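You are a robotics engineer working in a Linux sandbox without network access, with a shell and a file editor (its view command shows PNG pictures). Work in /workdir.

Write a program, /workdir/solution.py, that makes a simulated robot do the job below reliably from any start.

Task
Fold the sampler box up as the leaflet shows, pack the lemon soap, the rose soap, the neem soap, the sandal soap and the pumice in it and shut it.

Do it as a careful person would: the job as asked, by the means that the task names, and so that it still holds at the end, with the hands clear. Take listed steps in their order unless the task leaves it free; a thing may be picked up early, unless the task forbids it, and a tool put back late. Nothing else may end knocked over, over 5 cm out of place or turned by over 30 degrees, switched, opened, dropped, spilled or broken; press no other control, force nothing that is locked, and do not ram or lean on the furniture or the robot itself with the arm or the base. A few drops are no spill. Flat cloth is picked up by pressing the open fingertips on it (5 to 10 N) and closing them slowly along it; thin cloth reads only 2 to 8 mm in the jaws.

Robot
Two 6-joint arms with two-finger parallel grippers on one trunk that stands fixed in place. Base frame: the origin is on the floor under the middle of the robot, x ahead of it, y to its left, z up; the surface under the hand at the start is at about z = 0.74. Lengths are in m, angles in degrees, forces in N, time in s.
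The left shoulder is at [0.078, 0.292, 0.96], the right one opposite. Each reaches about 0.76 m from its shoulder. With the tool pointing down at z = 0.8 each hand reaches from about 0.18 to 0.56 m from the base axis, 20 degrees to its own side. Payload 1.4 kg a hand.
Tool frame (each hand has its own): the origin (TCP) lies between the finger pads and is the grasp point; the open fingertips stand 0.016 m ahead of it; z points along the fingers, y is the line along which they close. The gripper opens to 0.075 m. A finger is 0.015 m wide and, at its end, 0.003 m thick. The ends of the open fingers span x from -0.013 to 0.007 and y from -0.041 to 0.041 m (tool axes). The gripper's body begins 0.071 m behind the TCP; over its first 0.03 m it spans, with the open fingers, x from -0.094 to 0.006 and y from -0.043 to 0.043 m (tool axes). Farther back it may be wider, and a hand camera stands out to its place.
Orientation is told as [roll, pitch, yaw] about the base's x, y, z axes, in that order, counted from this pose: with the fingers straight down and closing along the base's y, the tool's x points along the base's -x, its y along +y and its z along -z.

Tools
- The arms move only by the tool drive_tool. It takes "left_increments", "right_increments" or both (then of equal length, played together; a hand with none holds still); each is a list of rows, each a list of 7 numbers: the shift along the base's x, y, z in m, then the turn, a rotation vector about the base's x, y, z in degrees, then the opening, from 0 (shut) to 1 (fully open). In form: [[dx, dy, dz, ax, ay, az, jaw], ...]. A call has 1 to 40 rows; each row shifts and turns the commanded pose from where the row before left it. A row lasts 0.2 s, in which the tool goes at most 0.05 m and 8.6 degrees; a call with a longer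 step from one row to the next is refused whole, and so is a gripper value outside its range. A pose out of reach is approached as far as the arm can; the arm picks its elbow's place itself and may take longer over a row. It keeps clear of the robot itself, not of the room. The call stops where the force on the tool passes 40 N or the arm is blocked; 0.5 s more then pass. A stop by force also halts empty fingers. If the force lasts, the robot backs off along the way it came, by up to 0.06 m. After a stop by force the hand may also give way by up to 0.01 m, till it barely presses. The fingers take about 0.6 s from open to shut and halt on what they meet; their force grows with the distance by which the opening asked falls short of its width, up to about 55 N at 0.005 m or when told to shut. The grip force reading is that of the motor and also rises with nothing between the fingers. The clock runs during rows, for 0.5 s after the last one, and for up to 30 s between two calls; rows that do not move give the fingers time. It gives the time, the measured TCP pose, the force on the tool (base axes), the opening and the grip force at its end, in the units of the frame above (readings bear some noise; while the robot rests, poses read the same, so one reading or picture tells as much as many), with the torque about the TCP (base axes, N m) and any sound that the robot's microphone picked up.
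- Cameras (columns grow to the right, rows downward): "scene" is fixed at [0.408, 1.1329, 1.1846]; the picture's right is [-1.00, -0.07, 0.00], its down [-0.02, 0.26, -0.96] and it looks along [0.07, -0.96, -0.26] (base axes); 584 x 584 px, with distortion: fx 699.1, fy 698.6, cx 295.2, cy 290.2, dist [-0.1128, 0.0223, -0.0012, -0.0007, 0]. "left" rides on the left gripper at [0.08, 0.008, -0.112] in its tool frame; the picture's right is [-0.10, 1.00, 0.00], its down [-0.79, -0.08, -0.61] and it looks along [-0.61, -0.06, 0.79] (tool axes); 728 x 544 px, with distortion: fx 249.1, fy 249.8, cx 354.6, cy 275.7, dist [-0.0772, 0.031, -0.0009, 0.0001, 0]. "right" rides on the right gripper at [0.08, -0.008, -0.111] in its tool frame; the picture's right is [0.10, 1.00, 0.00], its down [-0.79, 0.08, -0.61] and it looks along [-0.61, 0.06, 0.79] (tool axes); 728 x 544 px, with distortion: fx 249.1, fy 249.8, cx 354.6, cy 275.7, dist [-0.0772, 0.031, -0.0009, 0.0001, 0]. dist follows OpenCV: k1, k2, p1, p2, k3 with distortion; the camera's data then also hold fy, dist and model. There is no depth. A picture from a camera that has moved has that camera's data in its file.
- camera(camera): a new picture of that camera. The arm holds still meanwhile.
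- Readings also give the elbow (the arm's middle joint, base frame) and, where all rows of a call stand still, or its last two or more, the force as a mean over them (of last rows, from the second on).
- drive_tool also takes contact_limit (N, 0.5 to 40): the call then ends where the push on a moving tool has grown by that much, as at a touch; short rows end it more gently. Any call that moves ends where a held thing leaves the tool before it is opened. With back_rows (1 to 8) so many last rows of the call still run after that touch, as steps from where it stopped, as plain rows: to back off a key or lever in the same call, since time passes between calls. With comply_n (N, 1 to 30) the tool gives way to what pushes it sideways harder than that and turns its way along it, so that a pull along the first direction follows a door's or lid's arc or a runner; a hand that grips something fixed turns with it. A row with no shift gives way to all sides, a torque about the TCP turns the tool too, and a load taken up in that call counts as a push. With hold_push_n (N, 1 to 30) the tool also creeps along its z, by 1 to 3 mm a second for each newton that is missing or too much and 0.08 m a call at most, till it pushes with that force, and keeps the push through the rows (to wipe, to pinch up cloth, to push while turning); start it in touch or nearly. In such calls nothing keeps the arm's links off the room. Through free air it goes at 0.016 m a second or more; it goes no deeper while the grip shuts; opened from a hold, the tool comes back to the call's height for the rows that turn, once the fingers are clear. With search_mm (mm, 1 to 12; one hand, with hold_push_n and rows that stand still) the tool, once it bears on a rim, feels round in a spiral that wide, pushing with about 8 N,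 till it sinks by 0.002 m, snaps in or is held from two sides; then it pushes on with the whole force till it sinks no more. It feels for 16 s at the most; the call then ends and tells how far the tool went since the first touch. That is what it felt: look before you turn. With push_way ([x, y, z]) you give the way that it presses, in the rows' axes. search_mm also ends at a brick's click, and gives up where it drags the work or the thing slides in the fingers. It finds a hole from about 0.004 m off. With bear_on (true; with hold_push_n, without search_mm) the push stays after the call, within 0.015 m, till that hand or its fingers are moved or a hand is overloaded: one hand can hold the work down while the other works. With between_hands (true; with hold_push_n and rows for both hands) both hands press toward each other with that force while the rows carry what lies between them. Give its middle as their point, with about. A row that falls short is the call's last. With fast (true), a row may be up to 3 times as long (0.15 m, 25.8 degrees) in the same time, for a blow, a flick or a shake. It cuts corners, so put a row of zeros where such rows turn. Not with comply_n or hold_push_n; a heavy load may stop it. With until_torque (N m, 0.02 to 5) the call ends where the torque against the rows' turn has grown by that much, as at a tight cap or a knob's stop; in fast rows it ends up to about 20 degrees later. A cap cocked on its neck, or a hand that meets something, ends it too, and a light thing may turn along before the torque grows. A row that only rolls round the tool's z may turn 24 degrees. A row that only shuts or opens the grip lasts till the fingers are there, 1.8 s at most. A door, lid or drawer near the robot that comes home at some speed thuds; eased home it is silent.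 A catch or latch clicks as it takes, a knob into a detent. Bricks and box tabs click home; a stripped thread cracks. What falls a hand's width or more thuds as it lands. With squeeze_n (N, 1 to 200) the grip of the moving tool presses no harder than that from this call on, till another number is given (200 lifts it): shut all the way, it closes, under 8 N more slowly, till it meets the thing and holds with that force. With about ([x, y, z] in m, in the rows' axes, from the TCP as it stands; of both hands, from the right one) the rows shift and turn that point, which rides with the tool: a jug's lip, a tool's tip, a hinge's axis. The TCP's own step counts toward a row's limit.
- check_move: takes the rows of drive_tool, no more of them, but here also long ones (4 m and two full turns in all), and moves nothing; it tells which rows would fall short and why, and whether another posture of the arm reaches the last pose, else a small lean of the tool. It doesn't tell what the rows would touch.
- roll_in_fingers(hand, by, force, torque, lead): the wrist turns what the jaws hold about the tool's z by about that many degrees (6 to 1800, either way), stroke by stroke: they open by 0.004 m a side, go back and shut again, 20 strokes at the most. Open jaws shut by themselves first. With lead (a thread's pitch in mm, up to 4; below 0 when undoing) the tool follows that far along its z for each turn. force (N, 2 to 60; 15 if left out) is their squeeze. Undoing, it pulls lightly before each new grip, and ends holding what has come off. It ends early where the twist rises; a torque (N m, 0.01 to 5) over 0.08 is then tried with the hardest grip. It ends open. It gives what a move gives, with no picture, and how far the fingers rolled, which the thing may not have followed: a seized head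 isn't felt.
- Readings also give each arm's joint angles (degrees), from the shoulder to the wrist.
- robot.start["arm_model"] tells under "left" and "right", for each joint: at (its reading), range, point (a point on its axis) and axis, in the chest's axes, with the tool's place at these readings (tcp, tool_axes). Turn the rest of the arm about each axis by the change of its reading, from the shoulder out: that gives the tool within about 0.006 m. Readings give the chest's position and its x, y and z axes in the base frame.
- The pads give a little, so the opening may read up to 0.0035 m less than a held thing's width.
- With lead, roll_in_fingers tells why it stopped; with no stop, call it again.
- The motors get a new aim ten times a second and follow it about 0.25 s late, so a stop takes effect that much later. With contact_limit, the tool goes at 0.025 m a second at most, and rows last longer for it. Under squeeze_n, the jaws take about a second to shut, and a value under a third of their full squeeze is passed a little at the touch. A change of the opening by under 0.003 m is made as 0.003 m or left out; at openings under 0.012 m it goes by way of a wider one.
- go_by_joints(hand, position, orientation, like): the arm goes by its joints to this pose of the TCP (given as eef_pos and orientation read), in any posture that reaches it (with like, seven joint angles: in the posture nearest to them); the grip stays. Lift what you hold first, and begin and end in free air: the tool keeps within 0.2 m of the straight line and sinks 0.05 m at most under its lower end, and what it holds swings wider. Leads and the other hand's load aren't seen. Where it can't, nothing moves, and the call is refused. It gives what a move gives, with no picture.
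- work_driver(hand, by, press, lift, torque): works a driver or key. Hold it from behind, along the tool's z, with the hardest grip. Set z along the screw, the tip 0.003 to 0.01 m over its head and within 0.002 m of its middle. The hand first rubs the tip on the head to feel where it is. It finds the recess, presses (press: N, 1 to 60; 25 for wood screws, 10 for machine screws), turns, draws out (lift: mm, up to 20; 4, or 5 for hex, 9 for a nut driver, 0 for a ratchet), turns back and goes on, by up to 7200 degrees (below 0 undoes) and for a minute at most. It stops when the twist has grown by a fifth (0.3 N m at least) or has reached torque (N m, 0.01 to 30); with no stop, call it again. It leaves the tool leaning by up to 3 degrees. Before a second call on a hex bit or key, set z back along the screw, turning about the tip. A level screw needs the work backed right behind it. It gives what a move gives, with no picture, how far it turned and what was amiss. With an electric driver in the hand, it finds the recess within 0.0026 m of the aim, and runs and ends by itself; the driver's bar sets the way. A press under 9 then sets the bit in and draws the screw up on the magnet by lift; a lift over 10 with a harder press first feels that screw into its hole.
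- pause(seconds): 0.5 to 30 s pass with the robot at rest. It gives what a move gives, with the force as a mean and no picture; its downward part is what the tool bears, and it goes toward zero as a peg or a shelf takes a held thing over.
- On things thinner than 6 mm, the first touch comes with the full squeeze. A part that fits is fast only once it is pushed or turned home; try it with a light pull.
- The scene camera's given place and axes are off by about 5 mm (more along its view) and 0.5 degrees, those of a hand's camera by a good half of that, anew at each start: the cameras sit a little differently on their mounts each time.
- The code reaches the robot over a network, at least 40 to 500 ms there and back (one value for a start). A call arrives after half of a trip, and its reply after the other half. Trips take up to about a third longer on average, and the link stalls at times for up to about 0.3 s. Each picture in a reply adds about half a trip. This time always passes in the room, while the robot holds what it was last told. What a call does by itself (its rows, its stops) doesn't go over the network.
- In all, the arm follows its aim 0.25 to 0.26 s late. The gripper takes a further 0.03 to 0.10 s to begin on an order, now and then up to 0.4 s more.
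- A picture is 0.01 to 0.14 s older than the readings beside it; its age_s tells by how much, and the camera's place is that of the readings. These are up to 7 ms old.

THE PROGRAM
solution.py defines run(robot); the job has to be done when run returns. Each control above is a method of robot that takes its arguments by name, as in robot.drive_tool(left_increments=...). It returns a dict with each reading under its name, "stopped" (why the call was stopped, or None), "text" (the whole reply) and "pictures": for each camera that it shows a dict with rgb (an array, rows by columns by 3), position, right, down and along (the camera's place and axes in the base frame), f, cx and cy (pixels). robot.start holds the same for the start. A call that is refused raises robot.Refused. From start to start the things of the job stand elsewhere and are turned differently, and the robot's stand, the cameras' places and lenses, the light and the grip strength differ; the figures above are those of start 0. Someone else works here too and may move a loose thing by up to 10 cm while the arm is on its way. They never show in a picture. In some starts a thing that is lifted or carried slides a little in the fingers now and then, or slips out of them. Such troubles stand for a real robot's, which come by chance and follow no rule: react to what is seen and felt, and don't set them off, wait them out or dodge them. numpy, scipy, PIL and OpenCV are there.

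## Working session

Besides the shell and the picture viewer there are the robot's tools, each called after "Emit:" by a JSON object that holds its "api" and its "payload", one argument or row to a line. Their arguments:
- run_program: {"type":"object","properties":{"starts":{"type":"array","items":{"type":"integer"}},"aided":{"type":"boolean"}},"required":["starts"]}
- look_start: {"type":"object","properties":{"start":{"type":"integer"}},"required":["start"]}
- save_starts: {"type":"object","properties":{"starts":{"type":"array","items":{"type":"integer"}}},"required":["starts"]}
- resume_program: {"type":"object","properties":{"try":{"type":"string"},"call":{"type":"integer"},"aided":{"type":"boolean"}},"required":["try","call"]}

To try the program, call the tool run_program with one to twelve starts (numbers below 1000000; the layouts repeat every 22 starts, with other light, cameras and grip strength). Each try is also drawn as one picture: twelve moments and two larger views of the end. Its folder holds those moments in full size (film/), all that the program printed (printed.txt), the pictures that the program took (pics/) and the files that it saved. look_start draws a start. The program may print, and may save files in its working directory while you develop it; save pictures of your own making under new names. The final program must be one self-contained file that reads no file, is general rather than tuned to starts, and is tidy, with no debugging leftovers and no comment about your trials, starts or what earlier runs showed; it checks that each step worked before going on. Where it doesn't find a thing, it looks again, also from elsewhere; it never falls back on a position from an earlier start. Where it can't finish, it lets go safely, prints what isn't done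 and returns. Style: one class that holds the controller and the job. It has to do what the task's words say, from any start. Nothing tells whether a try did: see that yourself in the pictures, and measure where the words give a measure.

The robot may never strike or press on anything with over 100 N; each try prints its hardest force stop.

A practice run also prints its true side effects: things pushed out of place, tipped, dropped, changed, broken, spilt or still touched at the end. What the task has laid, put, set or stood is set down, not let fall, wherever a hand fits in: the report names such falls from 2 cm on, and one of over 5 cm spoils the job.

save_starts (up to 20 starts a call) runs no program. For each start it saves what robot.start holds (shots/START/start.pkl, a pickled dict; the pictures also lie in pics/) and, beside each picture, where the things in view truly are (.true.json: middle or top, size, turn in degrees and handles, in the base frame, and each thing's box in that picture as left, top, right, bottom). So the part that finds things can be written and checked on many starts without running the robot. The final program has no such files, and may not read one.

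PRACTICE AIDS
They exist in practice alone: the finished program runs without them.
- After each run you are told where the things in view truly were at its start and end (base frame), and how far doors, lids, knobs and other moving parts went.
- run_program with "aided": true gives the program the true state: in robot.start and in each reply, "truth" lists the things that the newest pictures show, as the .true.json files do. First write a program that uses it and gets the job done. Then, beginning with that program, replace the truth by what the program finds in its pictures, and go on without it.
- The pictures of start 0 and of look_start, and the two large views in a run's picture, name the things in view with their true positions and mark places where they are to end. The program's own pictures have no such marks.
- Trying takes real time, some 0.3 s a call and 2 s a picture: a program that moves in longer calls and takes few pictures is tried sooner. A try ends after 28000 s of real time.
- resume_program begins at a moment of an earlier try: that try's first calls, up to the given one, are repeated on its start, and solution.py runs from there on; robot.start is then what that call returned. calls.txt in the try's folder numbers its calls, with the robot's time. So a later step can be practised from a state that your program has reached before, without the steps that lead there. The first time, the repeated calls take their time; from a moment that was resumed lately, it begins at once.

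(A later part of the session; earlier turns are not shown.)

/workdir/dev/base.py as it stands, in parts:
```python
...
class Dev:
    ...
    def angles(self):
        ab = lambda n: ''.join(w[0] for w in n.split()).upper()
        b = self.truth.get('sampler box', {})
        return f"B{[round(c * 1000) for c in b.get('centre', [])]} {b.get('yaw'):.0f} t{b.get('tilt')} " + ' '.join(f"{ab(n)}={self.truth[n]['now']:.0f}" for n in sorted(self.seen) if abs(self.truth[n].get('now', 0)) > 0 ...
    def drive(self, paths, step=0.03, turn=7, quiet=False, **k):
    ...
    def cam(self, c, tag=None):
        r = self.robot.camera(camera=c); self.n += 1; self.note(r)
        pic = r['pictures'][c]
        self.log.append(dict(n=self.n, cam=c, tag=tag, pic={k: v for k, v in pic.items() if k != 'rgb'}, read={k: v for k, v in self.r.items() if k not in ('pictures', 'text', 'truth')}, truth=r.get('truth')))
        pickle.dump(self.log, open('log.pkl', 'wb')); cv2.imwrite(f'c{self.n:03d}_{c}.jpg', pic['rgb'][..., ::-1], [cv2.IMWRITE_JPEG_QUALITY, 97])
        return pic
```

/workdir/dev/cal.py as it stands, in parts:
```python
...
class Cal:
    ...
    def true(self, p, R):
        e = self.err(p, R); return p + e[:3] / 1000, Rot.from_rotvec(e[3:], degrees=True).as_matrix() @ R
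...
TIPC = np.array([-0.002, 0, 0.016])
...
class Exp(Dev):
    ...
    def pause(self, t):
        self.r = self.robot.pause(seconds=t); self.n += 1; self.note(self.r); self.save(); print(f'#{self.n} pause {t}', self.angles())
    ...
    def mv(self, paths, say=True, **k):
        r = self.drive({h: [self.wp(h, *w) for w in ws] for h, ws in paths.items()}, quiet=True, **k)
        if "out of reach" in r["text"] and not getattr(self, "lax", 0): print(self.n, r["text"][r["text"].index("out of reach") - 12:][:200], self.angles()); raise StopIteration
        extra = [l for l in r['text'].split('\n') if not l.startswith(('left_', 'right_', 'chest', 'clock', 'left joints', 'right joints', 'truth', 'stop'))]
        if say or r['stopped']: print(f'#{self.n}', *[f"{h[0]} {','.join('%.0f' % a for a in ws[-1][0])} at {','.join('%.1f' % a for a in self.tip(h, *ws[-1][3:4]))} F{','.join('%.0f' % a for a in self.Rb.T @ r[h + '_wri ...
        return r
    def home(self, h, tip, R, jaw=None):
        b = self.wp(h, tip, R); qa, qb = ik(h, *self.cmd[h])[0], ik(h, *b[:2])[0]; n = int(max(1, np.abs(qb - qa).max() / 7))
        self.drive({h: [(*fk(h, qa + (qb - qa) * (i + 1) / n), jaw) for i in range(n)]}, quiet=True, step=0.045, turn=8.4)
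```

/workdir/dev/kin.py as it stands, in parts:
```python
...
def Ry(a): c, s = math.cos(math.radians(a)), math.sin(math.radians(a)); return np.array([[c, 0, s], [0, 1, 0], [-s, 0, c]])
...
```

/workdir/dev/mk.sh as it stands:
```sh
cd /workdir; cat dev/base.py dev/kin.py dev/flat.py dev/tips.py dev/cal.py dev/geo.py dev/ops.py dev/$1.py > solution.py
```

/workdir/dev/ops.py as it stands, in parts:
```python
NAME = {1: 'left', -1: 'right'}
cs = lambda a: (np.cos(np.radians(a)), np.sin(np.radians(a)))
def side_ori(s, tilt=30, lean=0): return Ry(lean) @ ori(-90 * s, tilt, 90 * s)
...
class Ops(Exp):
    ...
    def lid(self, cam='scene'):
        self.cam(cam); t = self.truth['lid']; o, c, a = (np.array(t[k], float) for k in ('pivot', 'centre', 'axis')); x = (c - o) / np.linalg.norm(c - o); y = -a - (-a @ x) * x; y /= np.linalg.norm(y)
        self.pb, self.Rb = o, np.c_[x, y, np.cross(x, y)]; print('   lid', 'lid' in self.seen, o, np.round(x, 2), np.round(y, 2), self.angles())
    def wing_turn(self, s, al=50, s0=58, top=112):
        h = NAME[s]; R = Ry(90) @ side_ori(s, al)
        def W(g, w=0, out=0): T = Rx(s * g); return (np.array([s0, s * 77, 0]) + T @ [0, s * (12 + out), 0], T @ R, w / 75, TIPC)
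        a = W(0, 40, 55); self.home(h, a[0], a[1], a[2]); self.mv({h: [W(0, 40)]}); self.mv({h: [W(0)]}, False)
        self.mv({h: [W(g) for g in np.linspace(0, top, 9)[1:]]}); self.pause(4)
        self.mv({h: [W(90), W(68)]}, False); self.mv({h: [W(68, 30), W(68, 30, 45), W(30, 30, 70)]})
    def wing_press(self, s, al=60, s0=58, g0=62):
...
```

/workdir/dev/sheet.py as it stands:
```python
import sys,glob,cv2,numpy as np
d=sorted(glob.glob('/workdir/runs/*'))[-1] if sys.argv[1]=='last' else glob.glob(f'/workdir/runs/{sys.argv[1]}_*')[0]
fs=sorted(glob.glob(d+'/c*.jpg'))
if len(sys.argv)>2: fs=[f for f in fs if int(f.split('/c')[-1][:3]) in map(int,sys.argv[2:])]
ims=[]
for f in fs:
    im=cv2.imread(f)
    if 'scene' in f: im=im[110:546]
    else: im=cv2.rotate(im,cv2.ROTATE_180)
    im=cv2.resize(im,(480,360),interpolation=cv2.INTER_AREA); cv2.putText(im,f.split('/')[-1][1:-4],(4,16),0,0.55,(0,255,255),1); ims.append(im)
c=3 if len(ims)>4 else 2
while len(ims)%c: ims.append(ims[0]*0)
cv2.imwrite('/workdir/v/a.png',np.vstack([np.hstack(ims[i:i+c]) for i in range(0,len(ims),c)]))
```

```bash
cd /workdir
cat >> dev/ops.py <<'E'
    def cur(self, h):
        p, R = self.C[h].true(*self.cmd[h]); return self.Rb.T @ (p + R @ TIPC - self.pb) * 1000, self.Rb.T @ R
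    def slip(self, s, w=40, out=80):
        h = NAME[s]; p, R = self.cur(h); d = np.array([0, 0, w / 2 - 8]); self.mv({h: [(p + d * 0.5, R, w / 150), (p + d, R, w / 75), (p + d, R, w / 75), (p + d + [0, s * out, 0], R, w / 75)]})
    def regrip(self, s, s0=32, v=56, al=70):
        h = NAME[s]; p, R = self.cur(h); R2 = Ry(90) @ side_ori(s, al)
        self.mv({h: [(p + [0, 0, 3], R, 0.2), (p + [0, 0, 3], R, 0.2), ([s0, s * v, p[2] + 3], R2, 0.2)]}, step=0.01); self.mv({h: [([s0, s * v, p[2] - 2], R2, 0)]})
    def flap_turn(self, s, al=38, v=25, top=106, lean=28):
        h, g = NAME[s], NAME[-s]; R = Ry(90) @ side_ori(s, al); pg, Rg = self.cur(g)
        def W(gam, b, w=0, out=0): T = Ry(-gam); return (Ry(b) @ (np.array([119.2, 0, 0]) + T @ ([12, s * v, 0] - out * R[:, 2])), Ry(b) @ T @ R, w / 75, TIPC)
        G = lambda b: (Ry(b) @ pg, Ry(b) @ Rg, 0, TIPC)
        a = W(0, 0, 40, 65); self.home(h, a[0], a[1], a[2]); self.mv({h: [W(0, 0, 40)]}); self.mv({h: [W(0, 0)]}, False)
        ts = np.linspace(0, 1, 9)[1:]; self.mv({h: [W(top * t, lean * t) for t in ts], g: [G(lean * t) for t in ts]}); self.pause(4)
        self.mv({h: [W(85, lean / 2), W(64, 0)], g: [G(lean / 2), G(0)]}, False); self.mv({h: [W(64, 0, 30), W(64, 0, 30, 55), W(30, 0, 30, 70)]})
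    def flap_press(self, s, al=30, v=20, g0=60):
        h = NAME[s]; R = Ry(90) @ side_ori(s, al)
        def W(x, n, w, f=(0, 0)): return ([x, s * v, n], R, w / 75, np.array([0.001, np.sign(R[2, 1]) * w / 2000, 0.016]), [f[0], 0, f[1]])
        def A(g, w=0, r=28, f=2.5, over=0):
            c, n = cs(g); return W(119.2 + r * c + 1.5 * n, r * n - 1.5 * c + over * c, w, (-f * n, f * c))
        self.mv({h: [W(165, 22, 55), W(140, 22, 55)]}); self.cam(h)
        self.mv({h: [A(g0, 55, over=6), A(75, 55, over=8), A(90, 55)]}, step=0.006); self.mv({h: [A(105, 50, f=3), A(120, 45, f=3), W(97, 22, 38, (-3, 0))]}, step=0.006); self.cam(h)
        self.mv({h: [W(84, 20, 30, (-2, 0))]}, step=0.006); self.mv({h: [W(84, 14, 19), W(84, 5, 0)]}, step=0.004, squeeze_n=200); self.pause(5); print(self.r[h + '_gripper_width']); self.cam(h)
        self.mv({h: [W(84, 15, 20), W(84, 30, 45), W(130, 35, 55), W(170, 35, 55)]})
E
sed -i "s/for n in sorted(self.seen) if abs(self.truth\[n\].get('now', 0)) > 0.5)/for n in sorted(self.seen) if abs(self.truth[n].get('now', 0)) > 0.5 and not (getattr(self, 'terse', 0) and 'lid' not in n and n != 'back wall'))/" dev/base.py
cat > dev/e25.py <<'E'
def run(robot):
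    D = Ops(robot, (39, 144)); D.terse = 1; D.lid(); p, R = D.cur('left'); D.mv({'left': [(p, R, 0.5), (p, R, 0.5), (p + [0, 80, 0], R, 0.5)]}); D.lid()
    D.wing_turn(1); D.lid(); D.wing_press(1); D.lid(); D.regrip(1); D.slip(-1); D.lid()
    D.flap_turn(-1); D.lid(); D.flap_press(-1); D.cam('scene'); print(D.angles())
E
sh dev/mk.sh e25
```

```text
(no output)
```

Emit:
{"api": "resume_program", "payload": {
  "try": "039_start20",
  "call": 144,
  "aided": true
}}

```text
start 20: the program ran to its end; ended at 392 s after 44 calls; force stops 0; side effects: sampler lid is still touched; sampler left dust is still touched; picture: runs/040_start20/film.png
truly, at the start (base frame, m): sampler box middle [0.349, -0.086, 0.741], turned -91.0 degrees; lemon soap middle [0.315, 0.197, 0.749], turned 10.0 degrees; sampler box inside top [0.35, -0.086, 0.743], turned -91.0 degrees; rose soap middle [0.394, -0.285, 0.749], turned 177.0 degrees; neem soap middle [0.589, 0.128, 0.749], turned 51.0 degrees; sandal soap middle [0.283, -0.295, 0.749], turned -59.0 degrees; pumice middle [0.36, 0.101, 0.749], turned -167.0 degrees; sampler box right side middle [0.347, -0.192, 0.741], turned to -0.0 degrees (shut 90.0, open 0.0); sampler box left front ear middle [0.26, 0.022, 0.741], turned to -0.0 degrees (shut 90.0, open 0.0); sampler box left side middle [0.35, 0.021, 0.741], turned to -0.0 degrees (shut 90.0, open 0.0); sampler box right front ear middle [0.257, -0.19, 0.741], turned to -0.0 degrees (shut 90.0, open 0.0); sampler box right back ear middle [0.436, -0.193, 0.741], turned to 0.0 degrees (shut 90.0, open 0.0); sampler box front wall middle [0.259, -0.084, 0.741], turned to -0.0 degrees (shut 90.0, open 0.0); sampler box back wall middle [0.438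, -0.087, 0.741], turned to -0.0 degrees (shut 90.0, open 0.0); sampler box wall top middle [0.232, -0.084, 0.741], turned to -0.0 degrees (shut 90.0, open 0.0); sampler box inner wall middle [0.204, -0.083, 0.741], turned to 0.0 degrees (shut 90.0, open 0.0)
truly, at the end (base frame, m): sampler box middle [0.316, -0.085, 0.742], turned -86.0 degrees; lemon soap middle [0.315, 0.197, 0.749], turned 10.0 degrees; sampler box inside top [0.318, -0.085, 0.743], turned -86.0 degrees; rose soap middle [0.394, -0.285, 0.749], turned 177.0 degrees; neem soap middle [0.589, 0.128, 0.749], turned 51.0 degrees; sandal soap middle [0.283, -0.295, 0.749], turned -59.0 degrees; sampler box left lid wing middle [0.412, -0.02, 0.837], turned to 172.0 degrees (shut 90.0, open 0.0); sampler box lid middle [0.418, -0.078, 0.834], turned to 48.1 degrees (shut 90.0, open 0.0); sampler box lid flap middle [0.399, -0.08, 0.897], turned to 79.7 degrees (shut 90.0, open 0.0); sampler box left back ear middle [0.375, -0.027, 0.766], turned to 88.0 degrees (shut 90.0, open 0.0); sampler box back wall middle [0.399, -0.079, 0.758], turned to 41.3 degrees (shut 90.0, open 0.0); sampler box left side middle [0.311, -0.004, 0.767], turned to 90.5 degrees (shut 90.0, open 0.0); sampler box right lid wing middle [0.406, -0.158, 0.837], turned to 83.9 degrees (shut 90.0, open 0.0); sampler box right back ear middle [0.381, -0.135, 0.766], turned to 90.1 degrees (shut 90.0, open 0.0); sampler box wall top middle [0.255, -0.089, 0.791], turned to 80.5 degrees (shut 90.0, open 0.0); sampler box inner wall middle [0.259, -0.089, 0.768], turned to 98.6 degrees (shut 90.0, open 0.0)
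truly, parts that move: sampler box right side turns from 90 (shut) to 0 (open) degrees: -0 at the start, -0 to 90.4 on the way, 90.2 at the end; sampler box left front ear turns from 90 (shut) to 0 (open) degrees: -0 at the start, -0 to 89.6 on the way, 89.6 at the end; sampler box left side turns from 90 (shut) to 0 (open) degrees: -0 at the start, -0 to 90.5 on the way, 90.5 at the end; sampler box right front ear turns from 90 (shut) to 0 (open) degrees: -0 at the start, -0 to -0 on the way, -0 at the end; sampler box right back ear turns from 90 (shut) to 0 (open) degrees: 0 at the start, 0 to 90.3 on the way, 90.1 at the end; sampler box front wall turns from 90 (shut) to 0 (open) degrees: -0 at the start, -0 to 89.5 on the way, 89.5 at the end; sampler box back wall turns from 90 (shut) to 0 (open) degrees: -0 at the start, -0.7 to 62.4 on the way, 41.3 at the end; sampler box wall top turns from 90 (shut) to 0 (open) degrees: -0 at the start, -0 to 80.5 on the way, 80.5 at the end
```

```bash
cd /workdir && cat $(ls -d runs/* | tail -1)/log.txt; python3 dev/sheet.py last
```

```text
   lid True [ 0.417 -0.083  0.784] [0.03 0.   1.  ] [ 0.02  1.   -0.  ] B[328, -81, 742] -91 t0 BW=59 L=29 LF=-1 RLW=172
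#146 l 48,135,-2 at 46.3,134.7,-1.3 F-1,-1,-0   B[328, -80, 742] -92 t0 BW=59 L=29 LF=-1 RLW=172
   lid True [ 0.418 -0.082  0.785] [0.02 0.   1.  ] [ 0.03  1.   -0.  ] B[328, -80, 742] -92 t0 BW=59 L=29 LF=-1 RLW=172
#149 l 58,89,0 at 57.1,88.3,1.4 F0,0,2   B[328, -79, 742] -92 t0 BW=59 L=29 LF=-1 RLW=172
#151 l 58,73,11 at 58.4,72.5,11.8 F2,1,0   B[329, -79, 742] -92 t0 BW=60 LLW=112 L=29 LF=-4 RLW=172
#152 pause 4 B[329, -79, 742] -92 t0 BW=60 LLW=112 L=29 LF=-4 RLW=172
#154 l 58,148,41 at 58.2,149.0,41.6 F-1,0,-0   B[329, -77, 742] -92 t0 BW=60 LLW=64 L=29 LF=-1 RLW=172
   lid True [ 0.417 -0.08   0.785] [0.02 0.   1.  ] [ 0.03  1.   -0.  ] B[329, -77, 742] -92 t0 BW=60 LLW=64 L=29 LF=-1 RLW=172
#156 l 58,97,22 at 56.8,97.0,23.2 F0,1,2   B[328, -77, 742] -92 t0 BW=60 LLW=64 L=29 LF=-1 RLW=172
#158 l 58,78,28 at 58.3,79.4,28.6 F0,2,2   B[328, -77, 742] -92 t0 BW=60 LLW=89 L=29 LF=-1 RLW=172
#159 l 58,55,22 at 57.3,56.1,26.3 F-0,1,1   B[330, -79, 742] -93 t0 BW=60 LLW=123 L=29 LF=-1 RLW=172
#161 l 58,44,20 at 57.3,46.2,23.0 F0,2,-0   B[330, -79, 742] -93 t0 BW=60 LLW=138 L=29 LF=-1 RLW=172
#162 l 58,44,4 at 56.4,46.8,2.3 F1,2,-1   B[327, -81, 742] -91 t0 BW=60 LLW=172 L=29 LF=-1 RLW=172
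#163 pause 3 B[327, -81, 742] -91 t0 BW=60 LLW=172 L=29 LF=-1 RLW=172
0.0055
   lid True [ 0.416 -0.083  0.784] [0.02 0.   1.  ] [ 0.02  1.   -0.  ] B[327, -81, 742] -91 t0 BW=60 LLW=172 L=29 LF=-1 RLW=172
#166 l 32,56,6 at 43.0,51.7,1.4 F4,-0,-2   B[327, -79, 742] -92 t0 BW=58 LLW=162 L=31 LF=-1 RLW=172
#167 l 32,56,1 at 42.4,52.3,0.1 F4,0,1   B[325, -80, 742] -91 t1 BW=57 LLW=172 L=33 LF=-1 RLW=172
#168 r 56,-125,11 at 56.6,-122.6,9.8 F-0,0,-1   B[325, -88, 741] -86 t0 BW=55 LLW=172 L=34 LF=-1 RLW=84
   lid True [ 0.418 -0.082  0.781] [0.02 0.   1.  ] [-0.06  1.    0.  ] B[325, -88, 742] -86 t0 BW=55 LLW=172 L=34 LF=-1 RLW=84
#171 r 131,-25,0 at 132.5,-23.4,-1.2 F0,0,0   B[325, -88, 741] -86 t0 BW=54 LLW=172 L=35 LF=-1 RLW=84
#173 r 108,-25,-44 at 102.4,-21.9,-42.0 F1,1,1 l 30,55,-18 at 32.7,53.9,-21.9 F1,-0,1   B[317, -85, 743] -86 t1 BW=38 LLW=172 L=25 LF=102 RLW=84
#174 pause 4 B[317, -85, 743] -86 t1 BW=38 LLW=172 L=25 LF=102 RLW=84
#176 r 177,-68,34 at 176.0,-66.8,34.2 F-1,0,1   B[317, -88, 741] -86 t0 BW=47 LLW=172 L=41 LF=58 RLW=84
   lid True [ 0.415 -0.081  0.778] [0.02 0.   1.  ] [-0.07  1.    0.  ] B[317, -88, 741] -86 t0 BW=47 LLW=172 L=41 LF=58 RLW=84
#178 r 140,-20,22 at 141.4,-19.4,20.9 F1,-0,0   B[317, -88, 741] -86 t0 BW=47 LLW=172 L=41 LF=58 RLW=84
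#180 r 121,-20,28 at 120.2,-19.4,28.3 F3,-0,1   B[317, -87, 742] -86 t0 BW=46 LLW=172 L=42 LF=93 RLW=84
#181 r 97,-20,22 at 96.2,-20.0,26.0 F2,-0,3   B[318, -87, 742] -85 t1 BW=41 LLW=172 L=48 LF=127 RLW=84
#183 r 84,-20,20 at 85.2,-20.2,23.4 F2,0,1   B[318, -86, 742] -85 t1 BW=41 LLW=172 L=48 LF=138 RLW=84
#184 r 84,-20,5 at 84.5,-19.3,4.6 F3,0,-1   B[317, -85, 742] -86 t0 BW=41 LLW=172 L=49 LF=157 RLW=84
#185 pause 5 B[317, -85, 742] -86 t0 BW=41 LLW=172 L=49 LF=157 RLW=84
0.015
#187 r 170,-20,35 at 167.9,-17.8,35.7 F-1,-1,1   B[316, -85, 742] -86 t0 BW=41 LLW=172 L=48 LF=80 RLW=84
B[316, -85, 742] -86 t0 BW=41 LLW=172 L=48 LF=80 RLW=84
```

```bash
cd /workdir; ls dev; ls runs | tail -5; wc -l dev/*.py
```

```text
base.py
cal.py
calfit.py
calmodel.py
e1.py
e10.py
e11.py
e12.py
e13.py
e14.py
e15.py
e16.py
e17.py
e18.py
e19.py
e2.py
e20.py
e21.py
e22.py
e23.py
e24.py
e25.py
e3.py
e4.py
e5.py
e6.py
e7.py
e8.py
e9.py
env.py
flat.py
gaps.py
geo.py
kin.py
mk.sh
ops.py
plan.py
sheet.py
stiff.py
tips.py
036_start20
037_start20
038_start20
039_start20
040_start20
   68 dev/base.py
   87 dev/cal.py
   19 dev/calfit.py
   40 dev/calmodel.py
   20 dev/e1.py
    8 dev/e10.py
   15 dev/e11.py
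    7 dev/e12.py
   20 dev/e13.py
    8 dev/e14.py
   11 dev/e15.py
    9 dev/e16.py
    3 dev/e17.py
    9 dev/e18.py
    8 dev/e19.py
   11 dev/e2.py
    5 dev/e20.py
    8 dev/e21.py
   13 dev/e22.py
    4 dev/e23.py
    3 dev/e24.py
    4 dev/e25.py
   26 dev/e3.py
   14 dev/e4.py
   20 dev/e5.py
   22 dev/e6.py
   20 dev/e7.py
    9 dev/e8.py
   23 dev/e9.py
    7 dev/env.py
   42 dev/flat.py
    8 dev/gaps.py
   36 dev/geo.py
   36 dev/kin.py
  183 dev/ops.py
   12 dev/plan.py
   13 dev/sheet.py
   19 dev/stiff.py
   16 dev/tips.py
  886 total
```

```bash
cd /workdir; cat dev/base.py dev/kin.py dev/cal.py
```

```text
import numpy as np, cv2, time, os, pickle
from scipy.spatial.transform import Rotation as Rot
np.set_printoptions(precision=4, suppress=True, linewidth=200)
R0 = np.diag([-1.0, 1.0, -1.0])
def rpy2R(o): return Rot.from_euler('xyz', o, degrees=True).as_matrix() @ R0
def R2rpy(R): return Rot.from_matrix(R @ R0).as_euler('xyz', degrees=True)
def rot(axis, deg):
    a = np.array(axis, float); return Rot.from_rotvec(a / np.linalg.norm(a) * np.radians(deg)).as_matrix()
def pixray(pic, uv):
    K = np.array([[pic['f'], 0, pic['cx']], [0, pic['fy'], pic['cy']], [0, 0, 1]])
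    n = cv2.undistortPointsIter(np.array(uv, float).reshape(-1, 1, 2), K, np.array(pic['dist'], float), None, None, (3, 40, 1e-9)).reshape(-1, 2)
    return n[:, :1] * np.array(pic['right']) + n[:, 1:] * np.array(pic['down']) + np.array(pic['along'])
def onplane(pic, uv, z=0.74):
    d = pixray(pic, uv); p = np.array(pic['position'])
    return p + d * ((z - p[2]) / d[:, 2:])
def proj(pic, P):
    q = np.atleast_2d(P) - np.array(pic['position'])
    z = q @ np.array(pic['along']); x = q @ np.array(pic['right']) / z; y = q @ np.array(pic['down']) / z
    k1, k2, p1, p2, k3 = pic['dist']; r2 = x * x + y * y; f = 1 + k1 * r2 + k2 * r2 * r2
    return np.stack([pic['f'] * (x * f + 2 * p1 * x * y + p2 * (r2 + 2 * x * x)) + pic['cx'], pic['fy'] * (y * f + p1 * (r2 + 2 * y * y) + 2 * p2 * x * y) + pic['cy']], 1)

HANDS = ('left', 'right')
class Dev:
    def __init__(self, robot):
        self.robot = robot; self.r = robot.start; self.log = []; self.n = 0
        self.cmd = {h: [np.array(self.r[h + '_eef_pos']), rpy2R(self.r[h + '_orientation'])] for h in HANDS}
        self.jaw = {h: min(1, self.r[h + '_gripper_width'] / 0.075) for h in HANDS}
        self.truth = {}
        self.note(self.r)
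    def note(self, r):
        for t in r.get('truth') or []: self.truth[t['name'].replace('sampler box ', '')] = t
        self.seen = [t['name'].replace('sampler box ', '') for t in r.get('truth') or []]
    def pose(self, h): return np.array(self.r[h + '_eef_pos']), rpy2R(self.r[h + '_orientation'])
    def angles(self):
        ab = lambda n: ''.join(w[0] for w in n.split()).upper()
        b = self.truth.get('sampler box', {})
        return f"B{[round(c * 1000) for c in b.get('centre', [])]} {b.get('yaw'):.0f} t{b.get('tilt')} " + ' '.join(f"{ab(n)}={self.truth[n]['now']:.0f}" for n in sorted(self.seen) if abs(self.truth[n].get('now', 0)) > 0.5 and not (getattr(self, 'terse', 0) and 'lid' not in n and n != 'back wall'))
    def drive(self, paths, step=0.03, turn=7, quiet=False, **k):
        """paths: hand -> list of (p, R, jaw)"""
        rows = {h: [] for h in paths}; cur = {h: self.cmd[h] + [self.jaw[h]] for h in paths}
        for i in range(max(len(v) for v in paths.values())):
            tg = {h: v[min(i, len(v) - 1)] for h, v in paths.items()}
            d = {h: (np.array(tg[h][0]) - cur[h][0], Rot.from_matrix(tg[h][1] @ cur[h][1].T).as_rotvec(degrees=True)) for h in paths}
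            n = int(max(max(1, np.ceil(np.linalg.norm(a) / step - 1e-6), np.ceil(np.linalg.norm(w) / turn - 1e-6)) for a, w in d.values()))
            for h in paths:
                j = cur[h][2] if tg[h][2] is None else tg[h][2]
                rows[h] += [[*map(float, d[h][0] / n), *map(float, d[h][1] / n), float(cur[h][2] + (j - cur[h][2]) * (m + 1) / n)] for m in range(n)]
                cur[h] = [np.array(tg[h][0], float), tg[h][1], j]
        N = len(next(iter(rows.values())))
        for a in range(0, N, 40):
            self.r = r = self.robot.drive_tool(**{h + '_increments': rows[h][a:a + 40] for h in paths}, **k); self.n += 1
            if r['stopped']: break
        self.note(r)
        extra = [l for l in r['text'].split('\n') if not l.startswith(('left_', 'right_', 'chest', 'clock', 'left joints', 'right joints', 'truth'))]
        for h in paths:
            self.cmd[h] = cur[h][:2]; self.jaw[h] = cur[h][2]
            p, R = self.pose(h)
            if not quiet: print(f"#{self.n} {h[0]} {p} err {np.round((p - cur[h][0]) * 1000, 1)} rot {np.round(Rot.from_matrix(R @ cur[h][1].T).as_rotvec(degrees=True), 1)} F {r[h + '_wrist_force']} w {r[h + '_gripper_width']}", r['stopped'] or '', ' | '.join(extra)[:300])
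            if (r['stopped'] and (f'({h} hand)' in r['text'] or 'hand)' not in r['text'])) or 'out of reach' in r['text']: self.cmd[h] = [p, R]
        return r
    def go(self, h, p, R=None, jaw=None, **k):
        return self.drive({h: [(p, self.cmd[h][1] if R is None else R, jaw)]}, **k)
    def cam(self, c, tag=None):
        r = self.robot.camera(camera=c); self.n += 1; self.note(r)
        pic = r['pictures'][c]
        self.log.append(dict(n=self.n, cam=c, tag=tag, pic={k: v for k, v in pic.items() if k != 'rgb'}, read={k: v for k, v in self.r.items() if k not in ('pictures', 'text', 'truth')}, truth=r.get('truth')))
        pickle.dump(self.log, open('log.pkl', 'wb')); cv2.imwrite(f'c{self.n:03d}_{c}.jpg', pic['rgb'][..., ::-1], [cv2.IMWRITE_JPEG_QUALITY, 97])
        return pic
import numpy as np, math
def Rx(a): c, s = math.cos(math.radians(a)), math.sin(math.radians(a)); return np.array([[1, 0, 0], [0, c, -s], [0, s, c]])
def Ry(a): c, s = math.cos(math.radians(a)), math.sin(math.radians(a)); return np.array([[c, 0, s], [0, 1, 0], [-s, 0, c]])
def Rz(a): c, s = math.cos(math.radians(a)), math.sin(math.radians(a)); return np.array([[c, -s, 0], [s, c, 0], [0, 0, 1]])
SG = {'left': 1, 'right': -1}
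LO = np.array([-148, -88, 2, -88, 2, -118.]); HI = np.array([173, 118, 175, 88, 178, 118.])
TIP = np.array([0.044, 0, 0.1663])
def fk(h, q, full=False):
    sg = SG[h]; R1 = Rz(-sg * q[0]); sh = np.array([0.06, 0.3 * sg, 0.96]) + R1 @ [0.02, 0, 0]
    R2 = R1 @ Ry(q[1]); el = sh + R2 @ [0, 0, 0.264]
    R3 = R2 @ Ry(q[2]); wr = el + R3 @ [-0.06, 0, 0.245]
    R4 = R3 @ Ry(q[3]); w5 = wr + R4 @ [0, 0, 0.074]
    R5 = R4 @ Rx(-sg * (q[4] - 90)); R6 = R5 @ Rz(-sg * q[5])
    if full: return w5 + R6 @ TIP, R6, [sh, el, wr, w5], [R1, R2, R3, R4, R5]
    return w5 + R6 @ TIP, R6
def ik(h, p, R):
    """joint angles and margin (degrees to the nearest limit; negative when out of reach)"""
    sg = SG[h]; w = np.asarray(p) - R @ TIP - [0.06, 0.3 * sg, 0.96]
    psi = math.degrees(math.atan2(w[1], w[0])); M = Rz(-psi) @ R
    b = -math.degrees(math.asin(max(-1, min(1, M[1, 2])))); phi = math.degrees(math.atan2(M[0, 2], M[2, 2])) % 360
    N = (Ry(phi) @ Rx(b)).T @ M; c = math.degrees(math.atan2(N[1, 0], N[0, 0]))
    r = math.hypot(w[0], w[1]) - 0.02 - 0.074 * math.sin(math.radians(phi)); z = w[2] - 0.074 * math.cos(math.radians(phi))
    L1, L2, off = 0.264, math.hypot(0.06, 0.245), math.degrees(math.atan2(0.06, 0.245))
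    k = (r * r + z * z - L1 * L1 - L2 * L2) / (2 * L1 * L2)
    e = math.acos(max(-1, min(1, k)))
    q2 = math.degrees(math.atan2(r, z) - math.atan2(L2 * math.sin(e), L1 + L2 * math.cos(e))); q3 = math.degrees(e) + off
    q = np.array([-sg * psi, q2, q3, phi - q2 - q3, 90 - sg * b, -sg * c])
    m = min((q - LO).min(), (HI - q).min(), math.degrees(e) - 15 if k < 1 else -15 - 300 * (k - 1))
    return q, m
def q6(r, h): return np.delete(np.array(r[h + '_joint angles']), 2)
KQ = np.array([320, 380, 300, 20, 15, 10.])
def jac(h, q, pt=None):
    p, R, (sh, el, wr, w5), (R1, R2, R3, R4, R5) = fk(h, q, True); sg = SG[h]; b = np.array([0.06, 0.3 * sg, 0.92])
    if pt is not None: p = p + R @ pt
    ax = [-sg * np.eye(3)[2], R1[:, 1], R1[:, 1], R1[:, 1], -sg * R4[:, 0], -sg * R[:, 2]]
    return np.array([np.r_[np.cross(a, p - o), a] for a, o in zip(ax, [b, sh, el, wr, w5, w5])]).T
def cal_basis(h, q):
    p, R, (sh, el, wr, w5), (R1, R2, R3, R4, R5) = fk(h, q, True); b = np.array([0.06, 0.3 * SG[h], 0.92]); I = np.eye(3)
    tw = lambda a, o: np.r_[np.cross(a, p - o) * 17.453, a]; lin = lambda a: np.r_[a, 0, 0, 0]
    J = [tw(a, o) for a, o in zip([I[2], R1[:, 1], R1[:, 1], R1[:, 1], R4[:, 0], R[:, 2]], [b, sh, el, wr, w5, w5])]
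    return np.array([j * s for j, s in zip(J, [1.5, 1.5, 1.5, 4, 4, 4])] + [lin(a) * 8 for a in I] + [lin(a) * 1 for a in R.T] + [tw(a, p) * 0.4 for a in R.T] + [tw(a, b) * 0.7 for a in I[:2]]).T
class Cal:
    S = np.diag([2, 2, 1.5, 0.25, 0.25, 0.25]) ** 2
    def __init__(self, h): self.h = h; self.Q = []; self.Y = []; self.mount = np.zeros(3)
    def add(self, read, pic, x):
        h = self.h; p, R = np.array(read[h + '_eef_pos']), rpy2R(read[h + '_orientation'])
        dR = Rot.from_rotvec(x[3:]).as_matrix(); pt = pic['position'] + x[:3] + dR @ (p + R @ self.mount - pic['position'])
        self.Q.append(ik(h, p, R)[0]); self.Y.append(np.r_[(pt - p) * 1000, np.degrees(x[3:])])
    def solve(self):
        Q = np.array(self.Q); self.A = np.vstack([cal_basis(self.h, q) for q in Q])
        K = self.A @ self.A.T + np.kron(np.exp(-0.5 * ((Q[:, None] - Q[None]) ** 2).sum(2) / 25 ** 2), self.S) + np.diag(np.tile([0.8, 0.8, 0.6, 0.2, 0.2, 0.15], len(Q)) ** 2)
        self.al = np.linalg.solve(K, np.ravel(self.Y)); self.th = self.A.T @ self.al
    def err(self, p, R):
        q = ik(self.h, p, R)[0]
        return cal_basis(self.h, q) @ self.th + self.S @ (np.exp(-0.5 * ((np.array(self.Q) - q) ** 2).sum(1) / 25 ** 2) @ self.al.reshape(-1, 6))
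    def true(self, p, R):
        e = self.err(p, R); return p + e[:3] / 1000, Rot.from_rotvec(e[3:], degrees=True).as_matrix() @ R
    def read(self, pt, Rt):
        p, R = pt, Rt
        for _ in range(3):
            e = self.err(p, R); p, R = pt - e[:3] / 1000, Rot.from_rotvec(-e[3:], degrees=True).as_matrix() @ Rt
        return p, R
def load_cal(d):
    C = {h: Cal(h) for h in HANDS}; M = pickle.load(open(d + '/M.pkl', 'rb'))
    for h in HANDS:
        T = []
        for l, x, *_ in M:
            if l['cam'] != h: continue
            im = cv2.imread(f"{d}/c{l['n']:03d}_{h}.jpg"); p, R = np.array(l['read'][h + '_eef_pos']), rpy2R(l['read'][h + '_orientation']); w = l['read'][h + '_gripper_width']
            uv = find_tips(l['pic'], im, p, R, w)
            if uv is not None: T.append(R.T @ (tip_place(l['pic'], uv, R, w) - p))
        C[h].mount = np.median(T, 0) - [0.0056, 0, 0.0155]
        for l, x, *_ in M:
            if l['cam'] == h: C[h].add(l['read'], l['pic'], x)
        C[h].solve()
    return C
TIPC = np.array([-0.002, 0, 0.016])
def ori(yaw=0, tilt=0, toward=0):
    """fingers down, turned by yaw; then the body leans by tilt toward the heading 'toward'"""
    return Rz(toward) @ Ry(tilt) @ Rz(-toward) @ Rz(yaw) @ R0
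class Exp(Dev):
    def __init__(self, robot, resume=None, cal='/workdir/runs/008_start20'):
        super().__init__(robot); import sys; sys.stdout = open('log.txt', 'w', buffering=1)
        f = cal + '/cal.pkl'
        if not os.path.exists(f): pickle.dump({h: c.__dict__ for h, c in load_cal(cal).items()}, open(f, 'wb'))
        self.C = {h: Cal(h) for h in HANDS}
        for h, d in pickle.load(open(f, 'rb')).items(): self.C[h].__dict__ = d
        self.states = {}
        if resume:
            import glob
            st = pickle.load(open(glob.glob(f'/workdir/runs/{resume[0]:03d}_*')[0] + '/states.pkl', 'rb')); self.n = resume[1]
            self.states = {k: v for k, v in st.items() if k <= self.n}
            self.cmd, self.jaw, self.truth, self.r = pickle.loads(st[self.n])
        self.frame()
    def save(self):
        self.states[self.n] = pickle.dumps((self.cmd, self.jaw, self.truth, {k: v for k, v in self.r.items() if k != 'pictures'})); pickle.dump(self.states, open('states.pkl', 'wb'))
    def drive(self, *a, **k):
        r = super().drive(*a, **k); self.save(); return r
    def cam(self, *a, **k):
        r = super().cam(*a, **k); self.save(); return r
    def pause(self, t):
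        self.r = self.robot.pause(seconds=t); self.n += 1; self.note(self.r); self.save(); print(f'#{self.n} pause {t}', self.angles())
    def frame(self):
        b = self.truth['sampler box']; self.pb = np.array(b['centre'][:2] + [0.74]); self.Rb = Rz(b['yaw'] + 90)
    def wp(self, h, tip, R, jaw=None, off=TIPC, f=None):
        """tip (mm, box frame, z from the table)"""
        Rw = self.Rb @ R; p, Rr = self.C[h].read(self.pb + self.Rb @ np.array(tip) / 1000 - Rw @ off, Rw)
        q, m = ik(h, p, Rr)
        if f is not None and m > -10:
            p, Rr = fk(h, q + np.degrees(jac(h, q, off)[:3].T @ (self.Rb @ np.array(f, float)) / KQ)); m = ik(h, p, Rr)[1]
        if m < 2: print('   REACH', h, tip, np.round(ik(h, p, Rr)[0]))
        return p, Rr, jaw
    def tip(self, h, off=TIPC):
        p, R = self.C[h].true(*self.pose(h)); return np.round(self.Rb.T @ (p + R @ off - self.pb) * 1000, 1)
    def mv(self, paths, say=True, **k):
        r = self.drive({h: [self.wp(h, *w) for w in ws] for h, ws in paths.items()}, quiet=True, **k)
        if "out of reach" in r["text"] and not getattr(self, "lax", 0): print(self.n, r["text"][r["text"].index("out of reach") - 12:][:200], self.angles()); raise StopIteration
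        extra = [l for l in r['text'].split('\n') if not l.startswith(('left_', 'right_', 'chest', 'clock', 'left joints', 'right joints', 'truth', 'stop'))]
        if say or r['stopped']: print(f'#{self.n}', *[f"{h[0]} {','.join('%.0f' % a for a in ws[-1][0])} at {','.join('%.1f' % a for a in self.tip(h, *ws[-1][3:4]))} F{','.join('%.0f' % a for a in self.Rb.T @ r[h + '_wrist_force'])}" for h, ws in paths.items()], (r['stopped'] or '')[:70], ' | '.join(extra)[:200], self.angles())
        return r
    def home(self, h, tip, R, jaw=None):
        b = self.wp(h, tip, R); qa, qb = ik(h, *self.cmd[h])[0], ik(h, *b[:2])[0]; n = int(max(1, np.abs(qb - qa).max() / 7))
        self.drive({h: [(*fk(h, qa + (qb - qa) * (i + 1) / n), jaw) for i in range(n)]}, quiet=True, step=0.045, turn=8.4)
```

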